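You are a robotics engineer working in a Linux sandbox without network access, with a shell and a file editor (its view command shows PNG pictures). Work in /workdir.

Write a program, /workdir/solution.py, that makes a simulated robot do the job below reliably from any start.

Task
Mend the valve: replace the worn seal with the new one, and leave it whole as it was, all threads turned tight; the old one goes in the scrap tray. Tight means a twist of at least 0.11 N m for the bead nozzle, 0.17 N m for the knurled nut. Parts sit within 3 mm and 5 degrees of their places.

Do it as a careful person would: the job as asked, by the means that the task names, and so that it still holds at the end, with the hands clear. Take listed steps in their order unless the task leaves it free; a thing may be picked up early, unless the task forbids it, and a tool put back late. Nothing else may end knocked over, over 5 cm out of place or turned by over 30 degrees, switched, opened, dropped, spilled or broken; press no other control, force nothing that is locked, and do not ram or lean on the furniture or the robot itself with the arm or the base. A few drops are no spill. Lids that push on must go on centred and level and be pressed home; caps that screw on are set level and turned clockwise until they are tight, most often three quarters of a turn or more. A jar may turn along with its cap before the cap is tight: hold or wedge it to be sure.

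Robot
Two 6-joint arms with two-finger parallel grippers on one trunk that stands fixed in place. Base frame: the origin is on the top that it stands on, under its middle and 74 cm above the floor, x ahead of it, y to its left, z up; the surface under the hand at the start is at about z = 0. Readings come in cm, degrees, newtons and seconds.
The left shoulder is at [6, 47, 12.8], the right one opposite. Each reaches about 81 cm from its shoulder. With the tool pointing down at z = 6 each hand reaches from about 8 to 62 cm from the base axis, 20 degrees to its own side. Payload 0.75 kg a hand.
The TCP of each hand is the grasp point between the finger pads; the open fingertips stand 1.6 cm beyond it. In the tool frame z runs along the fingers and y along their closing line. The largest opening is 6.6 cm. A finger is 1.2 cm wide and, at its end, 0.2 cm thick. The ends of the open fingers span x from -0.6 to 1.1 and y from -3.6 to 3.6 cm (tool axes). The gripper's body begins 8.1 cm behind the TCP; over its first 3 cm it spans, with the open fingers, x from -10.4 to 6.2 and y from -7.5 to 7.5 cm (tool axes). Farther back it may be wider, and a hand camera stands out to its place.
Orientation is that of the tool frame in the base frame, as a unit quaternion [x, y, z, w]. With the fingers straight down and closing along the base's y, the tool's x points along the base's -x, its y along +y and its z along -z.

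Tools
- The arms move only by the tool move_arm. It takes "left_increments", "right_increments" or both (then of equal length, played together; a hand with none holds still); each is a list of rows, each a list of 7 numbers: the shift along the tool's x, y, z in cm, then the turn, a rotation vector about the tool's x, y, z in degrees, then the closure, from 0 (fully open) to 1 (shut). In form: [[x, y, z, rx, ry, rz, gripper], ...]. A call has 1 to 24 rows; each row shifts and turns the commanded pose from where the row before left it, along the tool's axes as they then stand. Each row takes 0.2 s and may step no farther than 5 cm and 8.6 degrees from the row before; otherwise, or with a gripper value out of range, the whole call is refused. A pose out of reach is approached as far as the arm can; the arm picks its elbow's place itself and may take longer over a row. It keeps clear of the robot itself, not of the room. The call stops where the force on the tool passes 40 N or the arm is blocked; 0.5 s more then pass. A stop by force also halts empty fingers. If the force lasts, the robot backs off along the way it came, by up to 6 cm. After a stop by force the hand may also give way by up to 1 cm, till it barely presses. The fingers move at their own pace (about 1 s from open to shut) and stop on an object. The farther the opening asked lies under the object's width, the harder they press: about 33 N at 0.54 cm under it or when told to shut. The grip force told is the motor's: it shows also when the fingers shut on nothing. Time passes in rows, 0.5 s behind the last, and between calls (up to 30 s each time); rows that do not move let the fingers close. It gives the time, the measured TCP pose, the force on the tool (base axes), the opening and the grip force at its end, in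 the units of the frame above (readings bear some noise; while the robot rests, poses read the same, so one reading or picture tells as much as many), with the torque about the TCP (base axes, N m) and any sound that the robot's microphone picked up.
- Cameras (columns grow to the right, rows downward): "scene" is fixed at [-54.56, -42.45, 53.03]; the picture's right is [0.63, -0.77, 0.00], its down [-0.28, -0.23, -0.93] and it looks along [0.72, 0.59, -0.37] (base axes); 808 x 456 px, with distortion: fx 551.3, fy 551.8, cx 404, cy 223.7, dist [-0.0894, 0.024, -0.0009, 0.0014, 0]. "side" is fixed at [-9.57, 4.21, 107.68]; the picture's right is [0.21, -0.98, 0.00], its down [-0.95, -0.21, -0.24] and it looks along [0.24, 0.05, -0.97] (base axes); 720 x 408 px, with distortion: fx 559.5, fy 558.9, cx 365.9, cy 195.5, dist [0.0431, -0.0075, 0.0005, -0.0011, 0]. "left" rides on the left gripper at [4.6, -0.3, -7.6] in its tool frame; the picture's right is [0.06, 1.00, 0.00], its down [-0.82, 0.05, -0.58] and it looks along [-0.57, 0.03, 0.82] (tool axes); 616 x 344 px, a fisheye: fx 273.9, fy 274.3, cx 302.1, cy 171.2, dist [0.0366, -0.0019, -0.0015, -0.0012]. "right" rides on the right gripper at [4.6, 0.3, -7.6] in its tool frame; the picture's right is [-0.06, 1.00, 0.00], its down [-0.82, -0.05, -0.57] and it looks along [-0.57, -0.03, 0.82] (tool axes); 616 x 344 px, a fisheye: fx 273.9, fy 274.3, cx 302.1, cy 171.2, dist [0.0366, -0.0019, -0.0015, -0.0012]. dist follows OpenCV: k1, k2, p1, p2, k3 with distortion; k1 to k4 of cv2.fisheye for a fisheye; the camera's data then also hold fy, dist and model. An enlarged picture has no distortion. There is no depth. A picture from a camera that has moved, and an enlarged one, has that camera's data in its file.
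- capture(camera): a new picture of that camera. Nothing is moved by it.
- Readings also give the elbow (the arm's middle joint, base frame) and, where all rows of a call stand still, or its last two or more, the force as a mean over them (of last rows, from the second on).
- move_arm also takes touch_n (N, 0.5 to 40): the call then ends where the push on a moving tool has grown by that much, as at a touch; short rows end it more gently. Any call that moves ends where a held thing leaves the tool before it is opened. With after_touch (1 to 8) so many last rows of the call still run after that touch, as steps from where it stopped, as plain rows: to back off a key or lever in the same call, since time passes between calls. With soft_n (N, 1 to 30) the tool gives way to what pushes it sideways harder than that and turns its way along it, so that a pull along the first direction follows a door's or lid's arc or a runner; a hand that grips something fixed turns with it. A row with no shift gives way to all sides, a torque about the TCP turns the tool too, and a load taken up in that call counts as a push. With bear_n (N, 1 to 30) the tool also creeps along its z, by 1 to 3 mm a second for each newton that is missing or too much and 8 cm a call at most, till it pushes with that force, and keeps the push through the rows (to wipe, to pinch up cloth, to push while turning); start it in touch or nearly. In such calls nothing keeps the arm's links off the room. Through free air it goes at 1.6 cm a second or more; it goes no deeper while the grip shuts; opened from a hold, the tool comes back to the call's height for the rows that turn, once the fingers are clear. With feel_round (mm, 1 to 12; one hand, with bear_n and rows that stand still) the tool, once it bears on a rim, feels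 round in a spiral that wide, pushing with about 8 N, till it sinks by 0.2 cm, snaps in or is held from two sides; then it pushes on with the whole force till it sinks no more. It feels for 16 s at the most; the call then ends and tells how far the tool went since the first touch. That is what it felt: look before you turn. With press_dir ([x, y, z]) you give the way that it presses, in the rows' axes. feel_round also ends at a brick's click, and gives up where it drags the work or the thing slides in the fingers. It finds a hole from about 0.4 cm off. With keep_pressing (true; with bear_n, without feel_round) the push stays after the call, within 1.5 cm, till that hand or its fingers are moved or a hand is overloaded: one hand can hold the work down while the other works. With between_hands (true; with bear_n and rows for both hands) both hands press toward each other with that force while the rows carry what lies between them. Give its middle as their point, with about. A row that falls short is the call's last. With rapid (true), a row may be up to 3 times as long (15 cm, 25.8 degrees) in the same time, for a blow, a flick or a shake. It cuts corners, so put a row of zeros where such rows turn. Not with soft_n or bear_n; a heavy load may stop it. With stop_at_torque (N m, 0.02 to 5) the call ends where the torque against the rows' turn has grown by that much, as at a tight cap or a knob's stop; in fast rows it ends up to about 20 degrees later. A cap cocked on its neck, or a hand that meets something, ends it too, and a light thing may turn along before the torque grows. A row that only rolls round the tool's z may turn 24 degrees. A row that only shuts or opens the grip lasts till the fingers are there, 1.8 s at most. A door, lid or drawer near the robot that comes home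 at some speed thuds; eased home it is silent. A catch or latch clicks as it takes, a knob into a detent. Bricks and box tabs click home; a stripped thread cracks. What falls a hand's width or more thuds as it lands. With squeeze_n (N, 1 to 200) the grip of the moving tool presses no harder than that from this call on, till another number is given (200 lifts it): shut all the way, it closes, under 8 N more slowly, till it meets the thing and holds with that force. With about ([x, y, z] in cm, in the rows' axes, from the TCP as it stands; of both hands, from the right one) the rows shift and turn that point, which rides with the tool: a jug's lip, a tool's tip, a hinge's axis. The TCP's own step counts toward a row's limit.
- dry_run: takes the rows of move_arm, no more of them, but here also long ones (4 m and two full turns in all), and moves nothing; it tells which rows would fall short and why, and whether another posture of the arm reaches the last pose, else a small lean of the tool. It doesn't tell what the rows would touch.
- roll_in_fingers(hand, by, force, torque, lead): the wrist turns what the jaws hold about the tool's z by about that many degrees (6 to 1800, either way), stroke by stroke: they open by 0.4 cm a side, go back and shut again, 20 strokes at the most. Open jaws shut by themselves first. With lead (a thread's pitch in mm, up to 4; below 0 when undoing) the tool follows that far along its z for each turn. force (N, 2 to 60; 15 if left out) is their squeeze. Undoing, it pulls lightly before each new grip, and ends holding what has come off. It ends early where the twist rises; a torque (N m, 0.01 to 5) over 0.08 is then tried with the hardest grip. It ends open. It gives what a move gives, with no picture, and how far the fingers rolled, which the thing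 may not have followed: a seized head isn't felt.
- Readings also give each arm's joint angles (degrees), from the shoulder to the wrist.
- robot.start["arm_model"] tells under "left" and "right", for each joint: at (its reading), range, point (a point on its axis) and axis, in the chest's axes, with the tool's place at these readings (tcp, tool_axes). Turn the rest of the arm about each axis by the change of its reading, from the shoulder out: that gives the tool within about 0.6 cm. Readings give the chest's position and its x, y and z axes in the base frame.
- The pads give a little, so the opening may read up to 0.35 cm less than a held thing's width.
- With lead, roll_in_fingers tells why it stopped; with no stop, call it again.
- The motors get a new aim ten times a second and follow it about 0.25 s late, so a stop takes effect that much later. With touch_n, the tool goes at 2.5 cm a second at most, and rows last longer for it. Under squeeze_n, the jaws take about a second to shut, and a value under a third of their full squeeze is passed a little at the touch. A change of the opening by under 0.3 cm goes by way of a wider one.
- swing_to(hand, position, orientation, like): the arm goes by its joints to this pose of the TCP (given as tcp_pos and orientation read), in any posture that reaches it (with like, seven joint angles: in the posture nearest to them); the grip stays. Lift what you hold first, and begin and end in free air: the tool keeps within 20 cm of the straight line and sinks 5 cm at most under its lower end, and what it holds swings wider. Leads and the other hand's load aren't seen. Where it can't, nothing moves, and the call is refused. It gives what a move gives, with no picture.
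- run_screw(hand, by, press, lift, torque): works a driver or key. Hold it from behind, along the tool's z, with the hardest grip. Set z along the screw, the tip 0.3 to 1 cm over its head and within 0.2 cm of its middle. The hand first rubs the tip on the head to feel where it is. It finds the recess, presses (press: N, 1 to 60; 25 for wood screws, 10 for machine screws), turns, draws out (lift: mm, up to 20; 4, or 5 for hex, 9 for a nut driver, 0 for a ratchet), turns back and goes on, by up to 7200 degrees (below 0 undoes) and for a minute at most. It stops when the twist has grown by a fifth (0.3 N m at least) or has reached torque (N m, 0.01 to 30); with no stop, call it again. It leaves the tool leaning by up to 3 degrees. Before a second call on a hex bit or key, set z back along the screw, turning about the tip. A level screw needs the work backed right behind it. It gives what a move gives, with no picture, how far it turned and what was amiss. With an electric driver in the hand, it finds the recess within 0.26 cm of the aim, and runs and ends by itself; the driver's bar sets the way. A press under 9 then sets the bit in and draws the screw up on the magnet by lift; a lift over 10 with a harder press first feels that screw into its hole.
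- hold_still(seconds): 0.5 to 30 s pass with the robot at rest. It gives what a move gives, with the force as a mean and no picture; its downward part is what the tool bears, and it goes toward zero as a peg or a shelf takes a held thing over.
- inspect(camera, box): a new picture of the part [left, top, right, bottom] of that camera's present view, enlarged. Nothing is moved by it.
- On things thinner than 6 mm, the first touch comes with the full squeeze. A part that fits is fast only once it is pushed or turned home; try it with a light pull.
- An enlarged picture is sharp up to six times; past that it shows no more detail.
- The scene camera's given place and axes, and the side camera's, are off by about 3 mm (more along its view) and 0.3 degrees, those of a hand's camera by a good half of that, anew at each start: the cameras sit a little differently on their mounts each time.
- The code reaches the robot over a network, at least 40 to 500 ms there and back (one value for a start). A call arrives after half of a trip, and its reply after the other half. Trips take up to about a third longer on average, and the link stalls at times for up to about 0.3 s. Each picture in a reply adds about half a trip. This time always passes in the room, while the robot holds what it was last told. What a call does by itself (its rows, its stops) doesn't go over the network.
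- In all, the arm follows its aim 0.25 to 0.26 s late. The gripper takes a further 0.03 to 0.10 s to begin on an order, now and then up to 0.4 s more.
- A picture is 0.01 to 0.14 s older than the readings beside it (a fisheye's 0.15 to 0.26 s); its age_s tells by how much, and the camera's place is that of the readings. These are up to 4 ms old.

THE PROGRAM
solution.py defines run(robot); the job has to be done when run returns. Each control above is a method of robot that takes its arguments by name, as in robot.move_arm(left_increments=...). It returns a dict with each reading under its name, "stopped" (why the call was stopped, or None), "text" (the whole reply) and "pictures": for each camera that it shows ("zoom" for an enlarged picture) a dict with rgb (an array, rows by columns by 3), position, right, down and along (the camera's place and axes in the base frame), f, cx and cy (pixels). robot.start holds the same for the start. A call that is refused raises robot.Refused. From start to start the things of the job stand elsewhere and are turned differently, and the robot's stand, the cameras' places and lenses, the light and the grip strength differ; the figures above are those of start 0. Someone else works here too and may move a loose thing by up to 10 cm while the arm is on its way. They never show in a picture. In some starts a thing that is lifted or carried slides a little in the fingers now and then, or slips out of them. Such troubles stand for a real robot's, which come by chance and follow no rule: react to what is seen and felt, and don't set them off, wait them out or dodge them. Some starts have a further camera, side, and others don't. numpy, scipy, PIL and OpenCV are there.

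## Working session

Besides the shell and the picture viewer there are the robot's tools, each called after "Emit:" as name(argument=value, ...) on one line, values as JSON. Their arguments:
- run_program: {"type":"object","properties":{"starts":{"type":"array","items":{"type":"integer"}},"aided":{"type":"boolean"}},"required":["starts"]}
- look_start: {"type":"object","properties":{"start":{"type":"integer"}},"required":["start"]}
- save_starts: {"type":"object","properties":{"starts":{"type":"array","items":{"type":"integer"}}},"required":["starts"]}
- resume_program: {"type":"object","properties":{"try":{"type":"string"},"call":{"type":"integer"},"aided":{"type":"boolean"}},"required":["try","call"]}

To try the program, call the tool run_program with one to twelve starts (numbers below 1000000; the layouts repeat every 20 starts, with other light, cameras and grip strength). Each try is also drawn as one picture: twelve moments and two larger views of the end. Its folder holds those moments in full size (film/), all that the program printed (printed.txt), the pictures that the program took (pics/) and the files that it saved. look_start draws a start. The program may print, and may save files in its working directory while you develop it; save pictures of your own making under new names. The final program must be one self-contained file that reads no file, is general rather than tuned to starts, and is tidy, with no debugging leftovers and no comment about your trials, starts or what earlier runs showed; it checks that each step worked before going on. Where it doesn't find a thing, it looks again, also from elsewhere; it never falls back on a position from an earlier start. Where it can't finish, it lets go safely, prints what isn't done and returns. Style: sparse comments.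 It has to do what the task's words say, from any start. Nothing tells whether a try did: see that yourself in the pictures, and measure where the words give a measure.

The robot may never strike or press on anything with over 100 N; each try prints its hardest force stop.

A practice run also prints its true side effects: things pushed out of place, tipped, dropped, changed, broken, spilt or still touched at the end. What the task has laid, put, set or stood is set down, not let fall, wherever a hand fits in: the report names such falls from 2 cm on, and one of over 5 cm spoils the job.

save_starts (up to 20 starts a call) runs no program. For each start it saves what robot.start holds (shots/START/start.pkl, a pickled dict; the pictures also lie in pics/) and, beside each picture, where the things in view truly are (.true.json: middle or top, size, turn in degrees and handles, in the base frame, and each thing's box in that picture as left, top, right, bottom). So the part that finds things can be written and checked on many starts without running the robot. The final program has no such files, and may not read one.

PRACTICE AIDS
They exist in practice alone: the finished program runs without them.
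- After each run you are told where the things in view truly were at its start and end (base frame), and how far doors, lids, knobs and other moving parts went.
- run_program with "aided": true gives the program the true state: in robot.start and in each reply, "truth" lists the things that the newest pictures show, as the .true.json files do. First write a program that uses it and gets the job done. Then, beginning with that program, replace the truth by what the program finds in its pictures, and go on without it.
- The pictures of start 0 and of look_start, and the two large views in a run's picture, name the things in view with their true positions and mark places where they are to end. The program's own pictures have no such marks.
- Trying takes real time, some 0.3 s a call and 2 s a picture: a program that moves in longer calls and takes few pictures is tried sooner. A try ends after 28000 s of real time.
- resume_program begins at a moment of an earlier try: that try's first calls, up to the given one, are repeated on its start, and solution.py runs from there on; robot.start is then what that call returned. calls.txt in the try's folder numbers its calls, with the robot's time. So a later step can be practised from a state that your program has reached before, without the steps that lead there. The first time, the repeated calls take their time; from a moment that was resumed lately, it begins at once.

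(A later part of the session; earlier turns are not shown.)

```bash
cd /workdir && cat src/c_arm.py src/d_bench.py
```

```text
# ---------------------------------------------------------------- arms

class Trouble(Exception):
    """A step did not work."""


OPEN = 6.6
PLAY = np.array([.25, 1., .65, .25, .35, .25])  # how far each joint's aim can reverse before the joint follows
NEAR, WIDE = (150, 10, 450, 200), (60, 0, 556, 250)


class Arm:
    """One arm. Its joints' offsets and its camera's seat are learnt from sightings of the valve."""

    def __init__(self, robot, side):
        self.robot, self.side, self.reply = robot, side, robot.start
        model, chest = robot.start['arm_model'][side], pose(*robot.start['chest position'])
        chest[:3, :3] = np.transpose(robot.start['chest axes'])
        moving = [i for i, (low, high) in enumerate(model['range']) if high > low]
        self.zero, self.limits, points, axes = (np.array(model[k])[moving] for k in ('at', 'range', 'point', 'axis'))
        self.points = apply(chest, points)
        self.axes = axes @ chest[:3, :3].T / np.linalg.norm(axes, axis=1)[:, None]
        self.tip = pose(*apply(chest, model['tcp']))
        self.tip[:3, :3] = Rotation.from_matrix(chest[:3, :3] @ np.transpose(model['tool_axes'])).as_matrix()
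        self.yaw = -90 * np.sign(self.points[0, 1])
        self.frame = self.first_frame = np.eye(4)
        self.learnt, self.sightings = np.zeros(15), []
        self.lens = self.table = self.held = self.grasp = None
        self.aim, self.closure = self.reading(), 1 - min(self.get('gripper_width') / OPEN, 1)
        self.idle, self.slack = np.zeros(2), np.zeros(6)

    def get(self, name):
        return self.reply[f'{self.side}_{name}']

    def reading(self):
        T = pose(*self.get('tcp_pos'))
        T[:3, :3] = Rotation.from_quat(self.get('orientation')).as_matrix()
        return T

    # -- kinematics

    def chain(self, q):
        T, axes, points = np.eye(4), [], []
        for axis, point, turn in zip(self.axes, self.points, q - self.zero):
            axes.append(T[:3, :3] @ axis)
            points.append(apply(T, point))
            joint = pose(0, 0, 0, *(axis * turn))
            joint[:3, 3] = point - joint[:3, :3] @ point
            T = T @ joint
        return T @ self.tip, np.array(axes), np.array(points)

    def place(self, q):
        return self.chain(q)[0]

    def joints(self, T, near=None):
        q = self.zero if near is None else near
        for _ in range(40):
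            here, axes, points = self.chain(q)
            miss = offset(T, here)
            if abs(miss).max() < 1e-3:
                break
            J = np.c_[np.radians(np.cross(axes, here[:3, 3] - points)), axes]
            change = np.linalg.solve(J @ J.T + 1e-4 * np.eye(6), J @ miss)
            q = q + change * min(1, 25 / abs(change).max())
        return wrap(q)

    def bend(self, T):
        """How far the elbow is from straight with the tool at T; below zero out of reach."""
        shoulder, elbow, wrist = self.points[[1, 2, 4]]
        stretched = np.linalg.norm(elbow - shoulder) + np.linalg.norm(wrist - elbow)
        share = np.linalg.norm(apply(self.frame @ T @ inv(self.tip), wrist) - shoulder) / stretched
        return 2 * np.degrees(np.arccos(share)) - max(self.learnt[2], 0) if share < 1 else 100 * (1 - share)

    def reaches(self, T, bend=17):
        if self.bend(T) < bend or np.linalg.norm(T[:2, 3] - self.shoulder()) < 15:
            return False
        q = self.joints(self.frame @ T) - self.learnt[:6]
        return (q > self.limits[:, 0] + 3).all() and (q < self.limits[:, 1] - 3).all()

    def eased(self, T):
        """T, leaned away from the shoulder if the arm cannot reach it otherwise."""
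        x, y = T[:2, 3] - self.shoulder()
        for lean in np.arange(0, 30, .5):
            U = nudged(T, np.array([0, 0, 0, y, -x, 0]) * lean / np.hypot(x, y))
            if self.bend(U) > 18:
                break
        return U

    def between(self, A, B):
        """Poses from A to B, turning the way that the wrist can."""
        out = np.degrees(np.arctan2(*(B[:2, 3] - self.shoulder())[::-1]))
        yaws = [out + wrap(heading(T) - out) for T in (A, B)]
        A, B = (turned(T, -yaw) for T, yaw in zip((A, B), yaws))
        change, turn = offset(B, A), yaws[1] - yaws[0]
        n = int(max(np.linalg.norm(change[:3]) / 2.4, (np.linalg.norm(change[3:]) + abs(turn)) / 7.5)) + 1
        return [self.eased(turned(nudged(A, change * k), yaws[0] + turn * k)) for k in np.arange(1, n + 1) / n]

    def true(self, reading):
        return inv(self.frame) @ self.place(self.joints(reading) + self.learnt[:6])

    def as_read(self, T):
        return self.place(self.joints(self.frame @ T) - self.learnt[:6])

    def tool(self):
        return self.true(self.reading())

    def shoulder(self):
        return apply(inv(self.frame), self.points[0])[:2]

    def hand(self, T, width=None):
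        """The fingers and what they hold."""
        width = self.get('gripper_width') if width is None else width
        return [(fingers(round(width, 1)), T)] + ([(self.held.shape, T @ self.grasp)] if self.held else [])

    def release(self):
        part, self.held = self.held, None
        part.last = self.tool() @ self.grasp
        return part

    # -- camera

    def look(self, box=NEAR):
        self.reply = self.robot.hold_still(seconds=.5)
        picture = self.robot.inspect(camera=self.side, box=list(box))['pictures']['zoom']
        if self.lens is None:
            self.lens = inv(self.reading()) @ camera_pose(picture)
        reading = camera_pose(picture) @ inv(self.lens)
        tool = self.true(reading)
        view = View(picture, tool @ self.lens @ pose(*self.learnt[6:12]), self.hand(tool))
        view.joints, view.tool = self.joints(reading), tool
        view.sample_table(apply(inv(self.frame), BENCH), self.table)
        if self.table is None:
            self.table = view.table
        return view

    def learn(self, view):
        self.sightings = self.sightings[:4] + self.sightings[4:][-7:] + [(view.joints, view.camera)]
        frame = lambda x: self.first_frame @ pose(x[12], x[13], rz=x[14])
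        doubt = np.repeat([3, .15, .2, .7], [6, 3, 3, 3])

        def misses(x):
            before, after = inv(frame(x) @ pose(z=11)), self.lens @ pose(*x[6:12])
            return np.concatenate([x / doubt] + [
                vector(before @ self.place(q + x[:6]) @ after @ inv(camera) @ pose(z=11)) / np.repeat([.04, .15], 3)
                for q, camera in self.sightings])

        self.learnt = least_squares(misses, self.learnt, loss='soft_l1', f_scale=2, max_nfev=15).x
        self.frame = frame(self.learnt)

    # -- moves

    def send(self, rows, **options):
        for i in range(0, len(rows), 24):
            some = [[float(x) for x in row] for row in rows[i:i + 24]]
            self.reply = self.robot.move_arm(**{f'{self.side}_increments': some}, **options)
            q = self.joints(self.aim)
            for row in some:
                self.aim, self.closure = self.aim @ pose(*row[:6]), row[6]
                before, q = q, self.joints(self.aim, q)
                self.slack = np.clip(self.slack + wrap(q - before), -PLAY / 2, PLAY / 2)
            stop = self.reply['stopped']
            if stop:
                self.aim = self.reading()
            if self.held and ('left the tool' in (stop or '') or self.get('gripper_width') < .6 * self.held.width):
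                raise Trouble(f'the {self.release().name} slipped out of the fingers')
            if stop:
                raise Trouble(f'the {self.side} arm was stopped')

    def through(self, readings, pace=2.5):
        rows, A = [], self.aim
        for B in readings:
            change = offset(B, A)
            n = int(max(np.linalg.norm(change[:3]) / pace, np.linalg.norm(change[3:]) / 8)) + 1
            for _ in range(n):
                ahead = nudged(A, change / n)
                rows.append([*vector(inv(A) @ ahead), self.closure])
                A = ahead
        self.send(rows)

    def follow(self, poses):
        self.through([raised(self.as_read(T), .5) for T in poses])

    def shift(self, change, pace=2.5):
        here = self.tool()
        turns = wrap(self.joints(self.frame @ nudged(here, change)) - self.joints(self.frame @ here))
        turns += .8 * (np.sign(turns) * PLAY / 2 - self.slack) * ramp(abs(turns), .05, .25)
        self.through([self.place(self.joints(self.aim) + turns)], pace)

    def settle(self, T, within=.15):
        for _ in range(8):
            miss = offset(self.eased(T), self.tool())
            if abs(miss[:3]).max() > 5 or abs(miss[3:]).max() > 15:
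                raise Trouble(f'the {self.side} arm fell short')
            if np.hypot(*miss[:2]) < within and abs(miss[2]) < 2.5 * within and abs(miss[3:]).max() < 5 * within:
                break
            self.shift(.8 * miss)

    def load(self):
        """The upward push on the tool and the torque about the fingers' closing line, since the last tare."""
        return np.array([self.get('force')[2], self.reading()[:3, 1] @ self.get('wrist_torque')]) - self.idle

    def tare(self):
        self.idle = self.idle + self.load()

    def advance(self, T, step):
        """One step up or down toward T that also steers back onto its line."""
        here = self.tool()
        z = np.clip(T[2, 3], here[2, 3] - step, here[2, 3] + step)
        self.shift(offset(self.eased(raised(T, z - T[2, 3])), here) * [.5, .5, 1, .5, .5, .5], max(.2, step / 2))

    def lower(self, T, step=1., push=np.inf, torque=np.inf):
        """Sink to T; False where something bears harder than this on the way."""
        hardest = self.load()[0] + 18
        for _ in range(int((self.tool()[2, 3] - T[2, 3] + 3) / step) + 8):
            if self.tool()[2, 3] - T[2, 3] < .1:
                return True
            self.advance(raised(T, -.05), step)
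            if self.load()[0] > min(push, hardest) or abs(self.load()[1]) > torque:
                break
        return False

    def lift(self, T, step=.7, pull=15):
        """Rise to T; False where the tool is held back."""
        self.tare()
        for _ in range(int((T[2, 3] - self.tool()[2, 3] + 3) / step) + 8):
            before = self.tool()[2, 3]
            if T[2, 3] - before < .3:
                return True
            self.advance(raised(T, .3), step)
            if self.load()[0] < -pull and self.tool()[2, 3] - before < step / 2:
                break
        return False

    def wiggle(self, shift, turn):
        a = np.linspace(0, 2 * np.pi, 17)
        way = np.c_[shift * np.cos(a), shift * np.sin(a), 0 * a, 0 * a, 0 * a, turn * np.sin(2 * a)]
        self.send([[*row, self.closure] for row in np.diff(np.vstack([0 * way[0], way, 0 * way[0]]), axis=0)])

    def rolling(self, turn, width):
        """Rows that set the fingers' opening and then roll clockwise."""
        closure, n = 1 - width / OPEN, int(np.ceil(abs(turn) / 24))
        return [[0] * 6 + [closure]] * int(closure != self.closure or not n) + [[0] * 5 + [turn / (n or 1), closure]] * n

    def grip(self, width=0., squeeze=200):
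        self.send([[0] * 6 + [1 - width / OPEN]] * (1 if width else 2), squeeze_n=squeeze)

    def twist(self):
        return self.get('wrist_torque')[2]


# ---------------------------------------------------------------- the bench

class Thing:
    """width, grip: the fingers' gap on it and the TCP's height over its foot.
    home: its pose in the valve. entry: the height at which it meets the valve on the way there."""

    def __init__(self, name, shape, tint=None, width=0., grip=0., home=None, entry=0.):
        self.name, self.shape, self.tint, self.width, self.grip = name, shape, tint, width, grip
        self.home, self.entry, self.pose, self.last = home, entry, home, None
        self.long = shape.radius > 3
        self.height = shape.corners[:, 2].max()
        self.opening = width + 1.3

    def on_valve(self):
        return self.pose is not None and self.pose[2, 3] > 5

    def seated(self):
        if self.pose is None:
            return False
        miss = offset(self.pose, self.home)
        return abs(miss[:3]).max() < .3 and tilt(self.pose) < 3 and (abs(miss[5]) < 4 or not self.long)


class Bench:
    """Where things are, and how the arms look at them and move among them."""

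    def __init__(self, robot):
        self.robot, self.arm = robot, None
        self.arms = [Arm(robot, 'right'), Arm(robot, 'left')]
        self.nuts = [Thing('knurled nut', NUT, 'black', 2.4, 2.1, pose(0, y, 12), 13.25) for y in (-STUD, STUD)]
        self.plate = Thing('nozzle plate', PLATE, 'blue', 3.97, 2., pose(z=10.2), 13.25)
        self.seat = Thing('needle seat', SEAT, 'brass', 1.95, 3.1, pose(z=9), 11)
        self.housing = Thing('valve housing', HOUSING, 'steel', 3.96, 2.4, pose(z=7), 13.25)
        self.worn = Thing('worn seal', SEAL, 'brown', 1.93, 2.6, pose(z=7), 11)
        self.seal = Thing('new seal', SEAL, 'green', 1.93, 2.6, pose(z=7), 11)
        self.seal.pose = None
        self.tray, self.leaflet = Thing('scrap tray', TRAY, 'red'), Thing('leaflet', LEAFLET)
        self.things = [*self.nuts, self.plate, self.seat, self.housing, self.worn, self.seal, self.tray, self.leaflet]
        self.fixtures = [(STAND, pose())]

    def placed(self, *but):
        return self.fixtures + [(t.shape, t.pose) for t in self.things if t.pose is not None and t not in but]

    def valve(self):
        return [(STAND, pose())] + [(t.shape, t.pose) for t in self.things if t.on_valve()]

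    # -- seeing

    def fixed_views(self, frame):
        views = []
        for name in ('scene', 'side'):
            if name in self.robot.start['pictures']:
                picture = self.robot.capture(camera=name)['pictures'][name]
                views.append(View(picture, inv(frame) @ camera_pose(picture)))
                views[-1].sample_table(apply(inv(frame), BENCH))
        return views

    def find_valve(self):
        views = self.fixed_views(pose())
        x, y, yaw = best_place(views, valve_score, grid(range(8, 50), range(-30, 31), spread(30, 15)), (1, 1, 10))[0]
        T, fits = pose(x, y, rz=yaw), []
        things = [(shape, T @ U) for shape, U in self.valve()]
        for view in views:
            M = view.seek(things, T, grid(spread(4, .25), spread(4, .25), [0], [0], [0], spread(12, 3)))[0]
            fits.append(view.fit(things, T, [3, 3, .3, .3, .3, 10], M, widths=(2, 1.5, 1, 1)))
        M, quality = max(fits, key=lambda fit: fit[1])
        if quality < .55:
            return False
        frame = pose(*(M @ T)[:2, 3], rz=heading(M @ T))
        for arm in self.arms:
            arm.frame = arm.first_frame = frame
        self.fixtures[1:] = [(POLE, inv(frame))] + [(FOOT, pose(*arm.shoulder())) for arm in self.arms]
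        return True

    def find_leaflet(self, view):
        places = grid(range(2, 40, 2), range(-40, 41, 2), spread(45, 5))
        (x, y, yaw), score = best_place([view, *self.fixed_views(self.arm.frame)], leaflet_score, places, (2, 2, 5))
        if score > .6:
            self.leaflet.pose = pose(x, y, rz=yaw)

    def sight(self, view, doubt=0):
        """Correct the view and the arm by the valve's edges. doubt: degrees that the camera may be off."""
        things, M = self.valve(), np.eye(4)
        if doubt:
            turns = grid([0], [0], spread(1, 1), spread(doubt, .5), spread(doubt, .5), spread(.6 * doubt, 2))
            M = view.seek(things, view.camera, turns)[0]
        M, quality = view.fit(things, pose(z=11), np.repeat([.3, 1], 3) * (1 + doubt), M,
                              widths=(6, 4, 3, 2, 1.5, 1, 1))
        if quality > .55:
            view.correct(M)
            self.arm.learn(view)
        return quality > .55

    def spot(self, view, thing, T, reach=1.):
        """Look for a thing near the pose T, or anywhere over it if that is its home, and note where it is."""
        things, others, pivot = [(thing.shape, T)], self.placed(thing), pose(*T[:3, 3])
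        if T is thing.home:
            heights, tips = np.arange(0, thing.entry - T[2, 3] + .3, .1), spread(15 * thing.long, 1.5)
            nudges, play = grid([0], [0], heights, tips, [0], [0]), [.12, .12, 1, 3, 1, 1 if thing.long else .1]
        else:
            across, turns = spread(reach, max(.08, reach / 20)), spread(6 * reach * thing.long, 1.5)
            nudges = grid(across, across, [0], [0], [0], turns)
            play = [reach, reach, .4, .7, .7, 5 * reach if thing.long else .1]
        M, quality = view.fit(things, pivot, play, view.seek(things, pivot, nudges, others)[0], others)
        found = quality > .5 and view.share(thing.tint, thing.shape, M @ T, others) > .15
        if found:
            thing.pose = M @ T
        return found

    def hints(self, view, thing):
        """Poses at which a patch of the thing's colour and size lies on the table, the likeliest first."""
        coloured = (view.tint(thing.tint) > .5) & ~view.mask(view.screens + self.placed(thing), 2)
        count, labels = cv2.connectedComponents(coloured.astype(np.uint8))
        hints = []
        for label in np.flatnonzero(np.bincount(labels.ravel())[1:] > 20) + 1:
            uv = np.argwhere(labels == label)[:, ::-1]
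            P = np.array([view.onto(p, min(thing.height, 3) * .7)[:2] for p in uv[::len(uv) // 200 + 1]])
            middle, _, yaw = cv2.minAreaRect(P.astype(np.float32))
            x, y, _ = apply(self.arm.frame, [*middle, 0])
            for turn in (0, 90) if thing.long else (-yaw,):
                T = pose(*middle, rz=yaw + turn)
                area = view.mask([(thing.shape, T)])
                overlap = (area & (labels == label)).sum() / (area | (labels == label)).sum()
                if -5 < x < 65 and abs(y) < 58 and overlap > .15:
                    hints.append((overlap, T))
        return [T for _, T in sorted(hints, key=lambda hint: -hint[0])]

    def measure(self, view):
        """Find how the held part sits in the fingers."""
        arm = self.arm
        things, view.screens = view.screens[1:], view.screens[:1]
        pivot = view.tool @ pose(.3, 0, .8)
        play = [1, .15, 1, .7, 10, .7 if arm.held.long else .1]
        slid = view.seek(things, pivot, grid(spread(1, .1), [0], spread(1, .1), [0], spread(20, 2.5), [0]))[0]
        kept, other = (view.fit(things, pivot, play, start) for start in (np.eye(4), slid))
        M, quality = other if other[1] > kept[1] + .02 else kept
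        if quality > .45:
            arm.grasp = inv(view.tool) @ M @ things[0][1]
        view.screens = arm.hand(view.tool)
        return quality > .45

    # -- moving

    def room(self, arm, T, *but, width=None):
        return clearance(arm.hand(T, width) + [(WRIST, T)], self.placed(*but))

    def travel(self, goal, within=.3):
        """Go up as far as needed, across, and down to the goal."""
        arm = self.arm
        start, way = arm.tool(), None
        needed = min(1.5, self.room(arm, start) - .1, self.room(arm, arm.eased(goal)) - .1)
        middle = (start[:2, 3] + goal[:2, 3]) / 2
        for via in [None, *sorted(grid(spread(12, 6), spread(12, 6)), key=np.linalg.norm)[1:]]:
            for z in np.arange(min(start[2, 3], goal[2, 3]), max(start[2, 3], goal[2, 3], 26) + 1.5, 1.5):
                A, B = (raised(T, max(z - T[2, 3], 0)) for T in (start, goal))
                stops = [A, B] if via is None else [A, pose(*middle + via, z) @ pose(*-B[:3, 3]) @ B, B]
                legs = [arm.between(a, b) for a, b in zip(stops, stops[1:])]
                if all(self.room(arm, T) > needed for leg in legs for T in leg[::-1]) \
                        and all(arm.reaches(T) for leg in legs for T in leg[::-3]):
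                    way = A, legs, B
                    break
            if way:
                break
        else:
            raise Trouble(f'the {arm.side} arm has no free way')
        A, legs, B = way
        if A[2, 3] > start[2, 3]:
            arm.follow(arm.between(start, raised(A, .6)))
            arm.settle(raised(A, .3), .4)
        for leg in legs:
            arm.follow(leg)
        if B[2, 3] > goal[2, 3]:
            arm.settle(B, .4)
            arm.follow(arm.between(B, goal))
        arm.settle(goal, within)

    def rest(self, arm):
        self.arm = arm
        self.travel(inv(arm.frame) @ down(28, -44 * np.sign(arm.yaw), 30, 0), 1.)

    def use(self, arm):
        """Make this the working arm, with the other out of its way."""
        if arm is not self.arm:
            self.rest(next(other for other in self.arms if other is not arm))
            self.arm = arm
        if len(arm.sightings) < 4:
            self.calibrate()

    def aiming(self, target, z, yaw):
        """A tool pose at the height z whose camera looks at the target, backed off as far as the reach asks."""
        arm = self.arm
        for back in spread(28, 2):
            away = arm.shoulder() - target[:2]
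            xy = target[:2] + back * away / np.linalg.norm(away)
            turn = np.clip(wrap(np.degrees(np.arctan2(*-away[::-1])) - yaw), -4 * abs(back), 4 * abs(back))
            T = down(*xy, z, yaw + turn) @ pose(.3 * (z - target[2]) - 1)
            if arm.reaches(T, 25) and self.room(arm, T) > 3:
                return T
        raise Trouble(f'the {arm.side} arm finds no place to look from')

    def calibrate(self):
        arm = self.arm
        arm.grip(OPEN)
        for z, turn in ((29, -90), (24, -40), (23, 45), (22, 0), (26, 0), (26, -60), (25, 20)):
            self.travel(self.aiming(np.array([0, 0, 10.]), z, arm.yaw + turn * np.sign(arm.yaw)), 1.)
            if self.sight(arm.look(), 4 if arm.sightings else 10) and self.leaflet.pose is None:
                self.find_leaflet(arm.look(WIDE))
            if len(arm.sightings) >= 4:
                return
        raise Trouble(f'the {arm.side} hand does not see the valve')

    def nearest(self, T):
        """The working arm if it reaches T with ease, else the one that reaches it better."""
        if self.arm and self.arm.bend(T) > 32:
            return self.arm
        return max(self.arms, key=lambda arm: round(arm.bend(T), 1))

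    def search(self, thing):
        """Find a thing on the table: near its last place, in the fixed cameras, then from above the whole bench."""
        last, thing.pose = thing.last if thing.pose is None else thing.pose, None

        def seen_from(target):
            if not self.arm.held:
                self.use(self.nearest(down(*target[:2], 12, 0)))
            self.travel(self.aiming(np.array([*target[:2], 1.]), 16, self.arm.yaw), 1.)
            view = self.arm.look(WIDE)
            for T in self.hints(view, thing)[:3]:
                self.travel(self.aiming(np.array([*T[:2, 3], 1.]), 12, self.arm.yaw), 1.)
                if self.spot(self.arm.look(), thing, T, 2.):
                    return True
            return False

        if last is not None and seen_from(last[:3, 3]):
            return
        for view in self.fixed_views(self.arm.frame):
            if any(seen_from(T[:3, 3]) for T in self.hints(view, thing)[:2]):
                return
        for x, y in ((18, -25), (35, -25), (15, 0), (35, 25), (18, 25)):
            if seen_from(apply(inv(self.arm.frame), [x, y, 0])):
                return
        raise Trouble(f'the {thing.name} is nowhere to be seen')
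```

```bash
cd /workdir && cat src/e_job.py
```

```text
# ---------------------------------------------------------------- the job

SWING = 96
NUT_TORQUE, NOZZLE_TORQUE = .17, .11


class Job(Bench):

    # -- where and how to hold

    def arm_for(self, part):
        """The arm that works on this part of the valve."""
        return max(self.arms, key=lambda arm: arm.bend(down(*part.home[:2, 3], 18, 0)) + 5 * (arm is self.arms[0]))

    def holding(self, T, yaw=None):
        """The tool's pose that holds its part at T; a round part leaves the yaw free."""
        arm = self.arm
        U = inv(arm.grasp)
        return T @ U if arm.held.long else pose(*T[:3, 3], rz=(arm.yaw if yaw is None else yaw) - heading(U)) @ U

    def gripping(self, part, T, yaw):
        """The tool's pose for a grip on a part that stands at T."""
        return down(*T[:2, 3], T[2, 3] + part.grip, yaw) @ pose(-.25 * (part.shape is not NUT))

    def yaws(self, arm, part, T):
        if part.long:
            return sorted((heading(T) + 90, heading(T) - 90), key=lambda yaw: abs(wrap(yaw - arm.yaw)))
        return arm.yaw + spread(135, 15)

    def grip_for(self, arm, part, T, rooms=(1.2, .6, .1), bend=24):
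        for room, yaw in itertools.product(rooms, self.yaws(arm, part, T)):
            grip = self.gripping(part, T, yaw)
            if arm.reaches(grip, bend) and all(
                    clearance([(fingers(part.opening), U), (WRIST, U)], self.placed(part)) > room
                    for U in (grip, arm.eased(raised(grip, 5)))):
                return grip
        return None

    def parking(self, part, arms):
        """A free place on the table near the valve where these arms can take the part again."""
        others = self.placed(part)
        toward = np.mean([arm.shoulder() for arm in arms], 0)
        toward = 8 * toward / np.linalg.norm(toward)
        for gap, room, bend in ((3.7, 1.8, 34), (2.5, 1.2, 27)):
            for x, y in sorted(grid(spread(30, 1.5), spread(33, 1.5)), key=lambda p: np.linalg.norm(p - toward)):
                T = pose(x, y)
                if apply(self.arm.frame, T[:3, 3])[0] > 7 and all(arm.bend(down(x, y, 3, 0)) > bend for arm in arms) \
                        and clearance([(part.shape, T)], others) > gap:
                    grips = [self.grip_for(arm, part, T, [room]) for arm in arms]
                    if all(grip is not None and abs(wrap(heading(grip) - arm.yaw)) < 50
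                           for grip, arm in zip(grips, arms)):
                        return T, heading(grips[0])
        raise Trouble(f'there is no room for the {part.name}')

    def tray_place(self):
        for x, y in sorted(grid(spread(2, 1), spread(3, 1)), key=np.linalg.norm):
            T = pose(*apply(self.tray.pose, [x, y, .4]))
            grip = self.grip_for(self.arm, self.worn, T, [.6])
            if grip is not None and self.arm.reaches(grip @ pose(1)):
                return T, heading(grip)
        raise Trouble('the scrap tray is out of reach')

    # -- taking and setting down

    def shut_on(self, part):
        arm = self.arm
        arm.grip()
        if abs(arm.get('gripper_width') - part.width) > .35:
            part.last, part.pose = part.pose, None
            raise Trouble(f'the fingers missed the {part.name}')
        grasp = inv(arm.tool()) @ part.pose
        middle = apply(grasp, [0, 0, min(part.grip - .8, part.height)])
        arm.held, arm.grasp, part.pose = part, pose(y=-middle[1]) @ grasp, None

    def back_off(self, by):
        self.arm.lift(raised(self.arm.tool(), by), 2.)

    def let_go(self, T):
        """Open, rise, and see where the part has come to rest."""
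        arm, part = self.arm, self.arm.release()
        arm.grip(part.opening)
        self.back_off(5)
        if not self.spot(arm.look(), part, T):
            raise Trouble(f'the {part.name} is not where it was put')

    def locate(self, part):
        """Find a part whose place is not known: in the valve if it was last there, else on the table."""
        if part.pose is None and part.last is not None and part.home is not None \
                and np.hypot(*offset(part.last, part.home)[:2]) < 3:
            self.use(self.arm_for(part))
            self.travel(down(*part.home[:2, 3], 19, self.arm.yaw))
            self.spot(self.arm.look(), part, part.home)
        if part.pose is None:
            self.search(part)

    def take(self, part):
        """Take a part from the table with the working arm."""
        arm, grip = self.arm, self.grip_for(self.arm, part, part.pose)
        if grip is None:
            raise Trouble(f'no hand can get at the {part.name}')
        arm.grip(part.opening)
        yaw, over = heading(grip), min(part.height, 3.2) + 2.4 - part.grip
        self.travel(raised(grip, over + 4))
        for height in (over, 0):
            if not self.spot(arm.look(), part, part.pose):
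                part.last, part.pose = part.pose, None
                raise Trouble(f'the {part.name} is not where it was')
            yaw += wrap(2 * (heading(part.pose) + 90 - yaw)) / 2 * part.long
            grip = self.gripping(part, part.pose, yaw)
            arm.settle(raised(grip, arm.tool()[2, 3] - grip[2, 3]))
            arm.tare()
            if not arm.lower(raised(grip, height), 1.5 if height else .7, 15 if height else 9):
                raise Trouble(f'the fingers met something over the {part.name}')
        self.shut_on(part)
        self.back_off(3.5)

    def put(self, T, yaw):
        """Set the held part down on the table or in the tray."""
        arm = self.arm
        self.travel(self.holding(raised(T, 4), yaw))
        self.measure(arm.look())
        arm.tare()
        if not arm.lower(self.holding(raised(T, .9), yaw), 1., 15):
            self.fixtures.append((arm.held.shape, T))
            raise Trouble(f'something lies under the {arm.held.name}')
        arm.tare()
        arm.lower(self.holding(raised(T, -.7), yaw), .25, 4)
        here = arm.tool() @ arm.grasp
        self.let_go(pose(*here[:2, 3], T[2, 3], rz=heading(here)))

    def park(self, *takers):
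        self.put(*self.parking(self.arm.held, [self.arm, *takers]))

    def bring(self, part, arm):
        """Have the other arm move a part to where this one can take it."""
        self.locate(part)
        if not part.on_valve() and self.grip_for(arm, part, part.pose) is None:
            self.use(next(other for other in self.arms if other is not arm))
            self.take(part)
            self.park(arm)

    def pick(self, part, arm):
        self.bring(part, arm)
        self.use(arm)
        (self.pull_off if part.on_valve() else self.take)(part)

    # -- work in the valve

    def reach_into_valve(self, part, grip):
        """Lower the open fingers round a part of the valve."""
        arm = self.arm
        arm.grip(part.opening)
        self.travel(raised(grip, max((18.6 if part.shape is NUT else 17.3) - grip[2, 3], 3)), .15)
        if not self.sight(arm.look()):
            raise Trouble('the valve cannot be made out')
        arm.settle(raised(grip, arm.tool()[2, 3] - grip[2, 3]))
        arm.tare()
        if not (arm.lower(raised(grip, 1), 1., 12) and arm.lower(grip, .5, 12)):
            raise Trouble(f'the fingers met something over the {part.name}')

    def pull_off(self, part):
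        """Draw a part up out of the valve."""
        self.reach_into_valve(part, self.gripping(part, part.pose, self.yaws(self.arm, part, part.pose)[0]))
        self.shut_on(part)
        self.withdraw()

    def withdraw(self):
        arm, part = self.arm, self.arm.held
        for attempt in range(5):
            self.measure(arm.look())
            clear = raised(part.home, max(part.entry, 12) + 1.8 - part.home[2, 3])
            if arm.lift(self.holding(clear, heading(arm.tool()))):
                return
            arm.shift(np.array([0, 0, -.3, 0, 0, 0]))
            arm.wiggle(.35 + .05 * attempt, 3 * part.long)
        raise Trouble(f'the {part.name} sticks in the valve')

    def push_home(self, T, yaw=None):
        """Lower the held part into the valve, wiggling it where it catches."""
        arm, part = self.arm, self.arm.held
        at = lambda z: self.holding(raised(T, z - T[2, 3]), yaw)
        foot = lambda: (arm.tool() @ arm.grasp)[2, 3]
        self.travel(at(max(part.entry + 3, 15)), .15)
        for _ in range(4):
            view = arm.look()
            if not self.measure(view):
                raise Trouble(f'the {part.name} sits badly in the fingers')
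            if not part.long:
                self.sight(view)
            arm.settle(at(foot()), .12)
            arm.tare()
            if arm.lower(at(part.entry + .4), .5, 12):
                arm.tare()
                caught = []
                while len(caught) < 3 or caught[-3] - caught[-1] > .5:
                    arm.lower(at(T[2, 3] - .5), .3, 3.5, .16 if part.long else np.inf)
                    if foot() < T[2, 3] + .25:
                        return
                    caught.append(foot())
                    arm.wiggle(.3 + .1 * min(len(caught), 3), 3 * part.long)
                self.measure(arm.look())
                if foot() < T[2, 3] + .25:
                    return
            self.withdraw()
            arm.lift(at(part.entry + 2.5))
        raise Trouble(f'the {part.name} does not go in')

    # -- threads

    def unscrew(self, nut):
        arm = self.arm
        start = down(*nut.home[:2, 3], 14.5, arm.yaw - SWING / 2)
        self.reach_into_valve(nut, start)
        for strokes in (26 if nut.seated() else 2, 3, 3, 4, 6, 10):
            for stroke in range(strokes):
                if stroke % 6 == 0:
                    arm.settle(start, .12)
                arm.send(arm.rolling(-SWING, 0) + [[0] * 6 + [1]] + arm.rolling(SWING, nut.opening), squeeze_n=200)
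            arm.settle(raised(start, .15), .12)
            nut.pose = raised(nut.home, .6)
            self.shut_on(nut)
            if arm.lift(raised(start, 2.2), .5, 10):
                return
            arm.lower(start, .5)
            nut.pose = arm.release().last
            arm.grip(nut.opening)
        raise Trouble(f'the {nut.name} does not come off')

    def screw_down(self, nut):
        """Run a nut that sits on its stud down, with a light grip, till it gets stiff."""
        arm, twists = self.arm, []
        start = down(*nut.home[:2, 3], 14.3, arm.yaw - SWING / 2)
        self.reach_into_valve(nut, start)
        for stroke in range(36):
            if stroke % 6 == 0:
                arm.grip(nut.opening)
                arm.settle(start, .12)
            arm.send(arm.rolling(-SWING, nut.opening) + [[0] * 6 + [1 - nut.opening / OPEN]] + arm.rolling(SWING, 0),
                     squeeze_n=15)
            twists.append(arm.twist())
            if abs(arm.get('gripper_width') - nut.width) > .35:
                nut.last, nut.pose = nut.pose, None
                raise Trouble(f'the {nut.name} is not on its stud')
            if stroke > 3 and twists[-1] > np.median(twists) + .09:
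                break
        arm.grip(nut.opening)
        self.tighten(nut, turned(start, SWING / 2), SWING, NUT_TORQUE)

    def tighten(self, part, T, swing, torque):
        """Twist clockwise in small steps till the wrist tells half as much again as this torque."""
        arm = self.arm
        for _ in range(6):
            arm.follow(arm.between(arm.tool(), turned(T, swing / 2)))
            arm.settle(turned(T, swing / 2), .1)
            idle = []
            for _ in range(3):
                arm.send(arm.rolling(3, part.opening))
                idle.append(arm.twist())
            arm.grip()
            if abs(arm.get('gripper_width') - part.width) > .35:
                raise Trouble(f'the fingers missed the {part.name}')
            twists = []
            while len(twists) < (swing - 10) / 4 and not min(twists[-2:] or [0]) > 1.5 * torque:
                arm.send(arm.rolling(4, 0))
                twists.append(arm.twist() - np.mean(idle[1:]))
            arm.grip(part.opening)
            if np.median(twists[-3:]) > 1.25 * torque:
                self.back_off(5)
                return
        raise Trouble(f'the {part.name} does not get tight')

    # -- steps; each may be begun again from wherever a mishap left it

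    def survey(self):
        if self.arm is None and not self.find_valve():
            raise Trouble('the valve is nowhere to be seen')
        self.use(self.arm_for(self.seal))

    def fetch(self):
        self.bring(self.seal, self.arm_for(self.seal))

    def take_off(self, part):
        self.locate(part)
        if part.on_valve():
            self.use(self.arm_for(part))
            (self.unscrew if part in self.nuts else self.pull_off)(part)
            self.park()

    def put_on(self, part):
        self.locate(part)
        if not part.seated():
            self.pick(part, self.arm_for(part))
            self.push_home(pose(*self.housing.pose[:2, 3] * .7) @ part.home if part is self.seat else part.home)
            self.let_go(part.home)
        if not part.seated():
            raise Trouble(f'the {part.name} is not seated')

    def screw_on(self, nut):
        self.locate(nut)
        if not nut.on_valve():
            self.pick(nut, self.arm_for(nut))
            self.push_home(raised(nut.home, .6))
            self.let_go(nut.home)
        self.use(self.arm_for(nut))
        self.screw_down(nut)
        if not (self.spot(self.arm.look(), nut, nut.home) and nut.seated()):
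            raise Trouble(f'the {nut.name} is not down on the plate')

    def tighten_nozzle(self):
        self.use(self.arm_for(self.plate))
        nozzle, grip = Thing('bead nozzle', PLATE, width=2.1), down(*self.plate.pose[:2, 3], 14, self.arm.yaw)
        self.reach_into_valve(nozzle, grip)
        self.tighten(nozzle, grip, 50, NOZZLE_TORQUE)

    def scrap(self):
        self.locate(self.tray)
        self.locate(self.worn)
        if not self.in_tray():
            self.pick(self.worn, max(self.arms, key=lambda arm: arm.bend(down(*self.tray.pose[:2, 3], 6, 0))))
            self.travel(self.aiming(np.array([*self.tray.pose[:2, 3], 1.]), 10, self.arm.yaw), 1.)
            if not self.spot(self.arm.look(WIDE), self.tray, self.tray.pose):
                self.search(self.tray)
            self.put(*self.tray_place())
        if not self.in_tray():
            raise Trouble('the worn seal is not in the scrap tray')

    def in_tray(self):
        return (abs(apply(inv(self.tray.pose), self.worn.pose[:3, 3])) < (4, 5.5, 2)).all()

    def steps(self):
        off, on = (*self.nuts, self.plate, self.seat, self.housing, self.worn), (self.seal, self.housing, self.seat, self.plate)
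        return [('find the valve', self.survey), ('find the new seal', self.fetch),
                *[(f'take off the {part.name}', functools.partial(self.take_off, part)) for part in off],
                *[(f'fit the {part.name}', functools.partial(self.put_on, part)) for part in on],
                *[(f'screw on the {nut.name}', functools.partial(self.screw_on, nut)) for nut in self.nuts[::-1]],
                ('tighten the bead nozzle', self.tighten_nozzle), ('scrap the worn seal', self.scrap)]

    def recover(self):
        """Empty the working hand safely and lift it clear."""
        arm, part = self.arm, self.arm.held
        if part:
            here = arm.tool() @ arm.grasp
            if np.hypot(*offset(here, part.home)[:2]) > 1 or here[2, 3] > part.entry:
                self.back_off(2)
                self.park()
                return
            arm.tare()
            arm.lower(self.holding(part.home, heading(arm.tool())), .3, 4)
            arm.release()
        arm.grip(np.clip(arm.get('gripper_width') + 1.3, 3.2, OPEN))
        self.back_off(np.clip(20 - arm.tool()[2, 3], 0, 6))

    def attempt(self, step, tries=6):
        for _ in range(tries):
            try:
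                step()
                return True
            except (Trouble, self.robot.Refused) as trouble:
                print(f'Trouble: {trouble}.')
            if self.arm and step != self.recover:
                self.attempt(self.recover, 3)
        return False


def run(robot):
    job = Job(robot)
    steps = job.steps()
    while steps and job.attempt(steps[0][1]):
        del steps[0]
    if job.arm:
        job.attempt(functools.partial(job.rest, job.arm), 2)
    print('Not done: ' + ', '.join(name for name, _ in steps) + '.' if steps else 'The valve is mended.')
```

```bash
cd /workdir && cat dev.py devlib.py cfg.py tl.py t_fing.py lg.sh mont.py
```

```text
# ================================================================ development only
import os, pickle, time, traceback, glob
np.set_printoptions(suppress=True, linewidth=250, precision=2)
exec(open('/workdir/devlib.py').read())
CFG=dict(stop=99,verbose=True);exec(open('/workdir/cfg.py').read())
class Spy:
    def __init__(s,robot): s.robot=robot;s.start=robot.start;s.Refused=robot.Refused;s.n=0;s.clock=robot.start['clock'];s.truth={};s.last=robot.start
    def __getattr__(s,name):
        def f(**k):
            r=getattr(s.robot,name)(**k);s.n+=1;s.clock=r.get('clock',s.clock)
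            if 'truth' in r: s.truth=r['truth']
            s.last=r
            if name=='inspect' or name=='capture': s.pic=list(r['pictures'].values())[0]
            if r.get('stopped'): log('STOP',r['stopped'][:150])
            for l in r['text'].split('\n'):
                if any(w in l for w in('thud','crack','click','sound','heard','short')): log('TEXT',l[:200])
            return r
        return f
SPY=JOB=None;NP=[0]
LOG=open('log.txt','w')
def log(*a): print('%4d %6.1f'%(SPY.n,SPY.clock),*a,flush=True,file=LOG)
_print=print
def print(*a,**k):
    if not k: log('!!!!',*a);_print(SPY.n,*a)
    else: _print(*a,**k)
def brief(T): return 'p%s t%s y%.1f'%(T[:3,3],np.degrees(T[:2,2]*np.sign(T[2,2])).round(1),heading(T))
def truth_of(name):
    name={'new seal':'seal'}.get(name,name);V=JOB.V
    return [((np.array(t['centre'])-V).round(2).tolist(),t['yaw']+90,t['tilt']) for t in SPY.truth if t['name']==name and 'centre' in t] if V is not None else []
def overlay(view,things,tag,others=()):
    im=(255*(view.rgb/255.)**.8).astype(np.uint8)
    if things:
        for u,w in view.project(view.outline(things,others)[:,:3]).round().astype(int): im[max(w-1,0):w+1,max(u-1,0):u+1]=(255,255,0)
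    cv2.putText(im,'%d %s'%(SPY.n,tag),(5,20),0,.6,(255,0,0),2)
    cv2.imwrite('o%04d_%s.jpg'%(SPY.n,tag.split()[0]),im[...,::-1],[1,88])
def wrapm(cls,name,after=None,before=None):
    f=getattr(cls,name)
    def g(self,*a,**k):
        st=before(self,*a,**k) if before else None
        r=f(self,*a,**k)
        if after: after(self,r,st,*a,**k)
        return r
    setattr(cls,name,g)
def _vi(self,r,st,picture,*a,**k): self.rgb=picture['rgb'];self.meta={k:v for k,v in picture.items() if k!='rgb'};self.q=[]
wrapm(View,'__init__',_vi)
wrapm(View,'fit',lambda s,r,st,*a,**k:s.q.append(round(float(r[1]),2)))
wrapm(View,'share',lambda s,r,st,*a,**k:s.q.append('sh%.2f'%r))
def _look(arm,view,st,*a,**k):
    pickle.dump(dict(jpg=cv2.imencode('.jpg',view.rgb,[1,97])[1],meta=view.meta,camera=view.camera,tool=view.tool,joints=view.joints,side=arm.side,width=arm.get('gripper_width'),held=arm.held and arm.held.name,grasp=arm.grasp,table=view.table,truth=SPY.truth,V=JOB.V,poses=[t.pose for t in JOB.things],frame=arm.frame),open('v%04d.pkl'%SPY.n,'wb'))
wrapm(Arm,'look',_look)
def _sight(s,r,cam,view,*a,**k):
    log('sight',s.arm.side,r,view.q,'corr',vector(pose(z=-11)@cam@inv(view.camera)@pose(z=11)),'left',vector(pose(z=-11)@inv(s.arm.frame)@s.arm.place(view.joints+s.arm.learnt[:6])@s.arm.lens@pose(*s.arm.learnt[6:12])@inv(view.camera)@pose(z=11)));overlay(view,s.valve(),'sight');view.q=[]
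wrapm(Bench,'sight',_sight,lambda s,view,*a,**k:view.camera)
def _spot(s,r,st,view,thing,T,*a,**k):
    log('spot',thing.name,r,view.q,brief(thing.pose) if r else '','exp',T[:3,3],'TRUE',truth_of(thing.name));overlay(view,[(thing.shape,thing.pose if r else T)],'spot %s %s'%(thing.name,r),s.placed(thing));view.q=[]
wrapm(Bench,'spot',_spot)
def _meas(s,r,g0,view,*a,**k):
    a=s.arm;T=view.tool@a.grasp;P=pose(.3,0,.8)
    log('measure',a.held.name,r,view.q,'slid',vector(inv(P)@a.grasp@inv(g0)@P),'g',a.grasp[:3,3],'tilt %.1f'%np.degrees(a.grasp[0,2]),brief(T),'TRUE',truth_of(a.held.name));v=view.screens;view.screens=v[:1];overlay(view,v[1:],'measure %s'%r);view.screens=v;view.q=[]
wrapm(Bench,'measure',_meas,lambda s,*a,**k:s.arm.grasp)
def _hints(s,r,st,view,thing): log('hints',thing.name,[T[:2,3] for T in r[:4]]);overlay(view,[(thing.shape,T) for T in r[:4]],'hints '+thing.name)
wrapm(Bench,'hints',_hints)
wrapm(Bench,'find_leaflet',lambda s,r,st,view:(log('leaflet',s.leaflet.pose is not None and (s.leaflet.pose@pose(9.65))[:2,3],s.leaflet.pose is not None and heading(s.leaflet.pose),truth_of('leaflet')),overlay(view,[(LEAFLET,s.leaflet.pose)] if s.leaflet.pose is not None else [],'leaflet')))
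wrapm(Bench,'calibrate',lambda s,r,st:log('calib',s.arm.side,s.arm.learnt,s.arm.frame[:2,3]))
wrapm(Bench,'travel',lambda s,r,st,goal,*a:log('travel',s.arm.side,brief(goal),'miss',offset(s.arm.tool(),s.arm.eased(goal)),'calls',SPY.n-st),lambda s,*a:SPY.n)
def state(a):
    T=a.tool();return brief(T@a.grasp if a.held else T),'load',a.load(),'F',a.get('force'),'Mz',a.twist(),'w',a.get('gripper_width'),a.get('grip_force')
if CFG['verbose']: wrapm(Arm,'advance',lambda s,r,st,*a:log('   adv',*state(s)))
for n in('lower','lift','wiggle','grip'): wrapm(Arm,n,lambda s,r,st,*a,n=n,**k:log(' ',n,r,*state(s)))
def _send(s,r,st,rows,**k):
    if len(rows) and abs(np.array(rows)[:,:5]).max()==0 and abs(np.array(rows)[:,5]).max()>0: log('   roll',brief(s.tool()),'Mz',s.twist(),'F',s.get('force'),'w',s.get('gripper_width'),s.get('grip_force'))
wrapm(Arm,'send',_send)
for n in('take','recover','screw_down','put','pull_off','withdraw','push_home','unscrew','screw_on','tighten','search','rest'):
    wrapm(Job,n,None,lambda s,*a,n=n,**k:log('>>',n,*[getattr(x,'name',getattr(x,'side','')) for x in a]))
def dump(job):
    ix=lambda t:job.things.index(t)
    enc=lambda v:('T',ix(v)) if isinstance(v,Thing) else ('A',job.arms.index(v)) if isinstance(v,Arm) else ('V',v)
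    return dict(arm=enc(job.arm),V=job.V,fix=[T for _,T in job.fixtures],things=[{k:enc(v) for k,v in vars(t).items() if k in('pose','last')} for t in job.things],
        arms=[{k:enc(v) for k,v in vars(a).items() if k not in('robot','reply')} for a in job.arms])
def load(job,d):
    dec=lambda e:job.things[e[1]] if e[0]=='T' else job.arms[e[1]] if e[0]=='A' else e[1]
    job.arm=dec(d['arm']);job.V=d['V'];job.fixtures=list(zip((STAND,POLE,FOOT,FOOT),d['fix']))
    for o,s in zip(job.things+job.arms,d['things']+d['arms']):
        for k,v in s.items(): setattr(o,k,dec(v))
def run(robot):
    global SPY,JOB
    first=0;ck=None;t0=time.time()
    if 'arm_model' not in robot.start or robot.start['clock']>1:
        ck=pickle.load(open(CFG['resume'],'rb'));robot.start.setdefault('arm_model',ck['model']);robot.start['pictures']={c:None for c in ck['cams']}
    SPY=Spy(robot);JOB=job=Job(SPY);job.V=None
    for t in robot.start.get('truth',[]):
        if t['name']=='nozzle plate': job.V=np.array([*t['centre'][:2],0])
    if ck: load(job,ck['job']);first=ck['step'];SPY.n=ck['n']
    log('begin',time.strftime('%X'),job.V,list(robot.start['pictures']))
    try:
        for i,(name,step) in enumerate(job.steps()):
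            if i<first: continue
            pickle.dump(dict(job=dump(job),step=i,n=SPY.n,model=robot.start['arm_model'],cams=list(robot.start['pictures'])),open('ck%02d_call%d.pkl'%(i,SPY.n),'wb'))
            if i>=CFG['stop']: break
            log('==== step',i,name,'real %.0f cpu %.0f'%(time.time()-t0,time.process_time()))
            if not job.attempt(step,CFG.get('tries',4)): raise Trouble('gave up: '+name)
        else: job.attempt(functools.partial(job.rest,job.arm),2)
        log('DONE',time.strftime('%X'));print('done, real %.0f'%(time.time()-t0))
    except Exception as e:
        print('step',i,repr(e),'real %.0f'%(time.time()-t0));traceback.print_exc(file=LOG);log('FAILED',time.strftime('%X'))
CFG.update(stop=99,verbose=True)
import sys,pickle,time
exec(open('src/a_geo.py').read()+open('src/b_vis.py').read())
np.set_printoptions(suppress=True,linewidth=220,precision=2)
def views(run):
    L=pickle.load(open(f'runs/{run}/log.pkl','rb'));off,mount,X,seen=pickle.load(open(f'runs/{run}/cal.pkl','rb'));X=X@mount
    out=[]
    for r,p,C,tr in L:
        tool=C@inv(X);v=View(p,C,[(fingers(r['right_gripper_width']),tool)]);v.tool=tool;v.r=r;v.rgb=p['rgb'];v.truth=tr
        v.table=np.array([-.15,.175,4.85]);v.sample_table(grid(range(-30,30,2),range(-30,30,2),[0]),v.table);out.append(v)
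    return out
def draw(v,things,others=(),im=None,k=1,col=(255,255,0)):
    if im is None: im=cv2.resize((255*(v.rgb/255.)**.7).astype(np.uint8),None,fx=k,fy=k,interpolation=cv2.INTER_CUBIC)
    E=v.outline(things,others)
    for u,w in ((v.project(E[:,:3])+.5)*k-.5).round().astype(int): im[max(w-1,0):w+1,max(u-1,0):u+1]=col
    return im
def sheet(ims,cols,f='v/a.png'):
    ims=list(ims)
    while len(ims)%cols: ims.append(0*ims[0])
    cv2.imwrite(f,np.vstack([np.hstack(ims[i:i+cols]) for i in range(0,len(ims),cols)])[...,::-1])
exec(open('src/c_arm.py').read()+open('src/d_bench.py').read()+open('src/e_job.py').read())
import glob
NAMES=['knurled nut','knurled nut','nozzle plate','needle seat','valve housing','worn seal','new seal','scrap tray','leaflet']
SHAPES=[NUT,NUT,PLATE,SEAT,HOUSING,SEAL,SEAL,TRAY,LEAFLET]
def loadv(f):
    d=pickle.load(open(f,'rb'));p=dict(d['meta'],rgb=cv2.imdecode(d['jpg'],1))
    v=View(p,d['camera'],[(fingers(round(d['width'],1)),d['tool'])]);v.tool=d['tool'];v.table=d['table'];v.rgb=p['rgb'];v.d=d;v.name=f
    return v
from tl import *
def tips(view,width):
    P=grid((-width/2,width/2),np.arange(0,.7,.1),[1.6])[:,[1,0,2]]
    uv=view.project(apply(view.tool,P));seen=uv.copy()
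    for w in(5,3,1.5):
        miss,sure=view.snap(seen,np.tile([1.,0],(len(uv),1)),w)
        seen[:,0]+=np.repeat(np.median(miss.reshape(2,-1),1),len(uv)//2)
    gap=lambda uv:np.diff(uv[:,0].reshape(2,-1).mean(1))[0]
    return 12.2*(gap(uv)/gap(seen)-1),(seen-uv)[:,0].mean()/45
for r in sorted(glob.glob('runs/026_start*')):
    out={'left':[],'right':[]}
    for f in sorted(glob.glob(r+'/v*.pkl')):
        d=pickle.load(open(f,'rb'))
        if d['held'] or d['meta']['f']<400 or d['width']<5: continue
        v=loadv(f);out[d['side']].append((d['width'],*tips(v,d['width'])))
    for k,o in out.items():
        if o:
            o=np.array(o);a=o[o[:,0]>6];b=o[o[:,0]<6]
            print(r[9:],k,a[:6,1],'5.3: %.2f'%np.median(b[:,1]) if len(b) else '','y %.2f'%np.median(o[3:,2]))
#!/bin/sh
# lg.sh run from to [all]
if [ "$4" = all ]; then P='^$'; else P='   roll\|   adv'; fi
grep -v "$P" runs/$1/log.txt | awk -v a=$2 -v b=$3 '$1+0>=a && $1+0<=b' | sed 's/  */ /g; s/\[ /[/g; s/ \]/]/g; s/ left \[.*//' | cut -c1-${W:-200}
import cv2,numpy as np,sys,os
def mont(fs,out,cols=3,w=616,label=True):
    ims=[]
    for f in fs:
        im=cv2.imread(f) if isinstance(f,str) else f.copy()
        h=int(round(im.shape[0]*w/im.shape[1]))
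        im=cv2.resize(im,(w,h),interpolation=cv2.INTER_AREA if im.shape[1]>w else cv2.INTER_CUBIC)
        if label and isinstance(f,str): cv2.putText(im,os.path.basename(f)[:-4],(3,14),0,0.5,(0,255,255),1)
        ims.append(im)
    H=max(i.shape[0] for i in ims)
    ims=[np.pad(i,((0,H-i.shape[0]),(0,0),(0,0))) for i in ims]
    while len(ims)%cols: ims.append(np.zeros_like(ims[0]))
    cv2.imwrite(out,np.vstack([np.hstack(ims[r:r+cols]) for r in range(0,len(ims),cols)]))
if __name__=='__main__':
    mont(sys.argv[3:],'v/a.png',int(sys.argv[1]),int(sys.argv[2]))
```

View /workdir/start0/pics/000_scene.png

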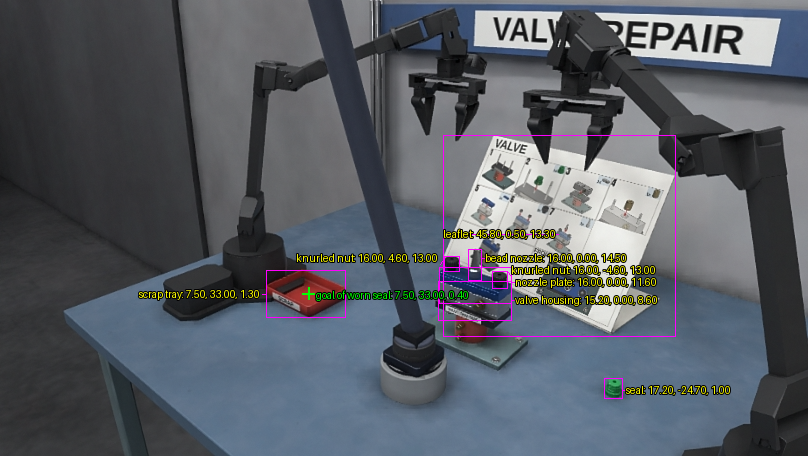

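```bash
cd /workdir && ls runs | tail -15; ls runs/026_start4 | grep -v '^[vo][0-9]' | head -40; ls runs/026_start4/film
```

```text
024_start9
025_start15
025_start7
026_start0
026_start1
026_start10
026_start12
026_start15
026_start18
026_start2
026_start3
026_start4
026_start6
026_start8
026_start9
calls.txt
ck00_call0.pkl
ck01_call20.pkl
ck02_call98.pkl
ck03_call166.pkl
ck04_call232.pkl
ck05_call277.pkl
ck06_call319.pkl
ck07_call370.pkl
ck08_call417.pkl
ck09_call471.pkl
ck10_call532.pkl
ck11_call578.pkl
ck12_call625.pkl
ck13_call832.pkl
film
film.png
log.txt
pics
printed.txt
solution.py
00_0s.png
01_34s.png
02_74s.png
03_141s.png
04_224s.png
05_316s.png
06_496s.png
07_647s.png
08_801s.png
09_987s.png
10_1153s.png
11_1415s.png
```

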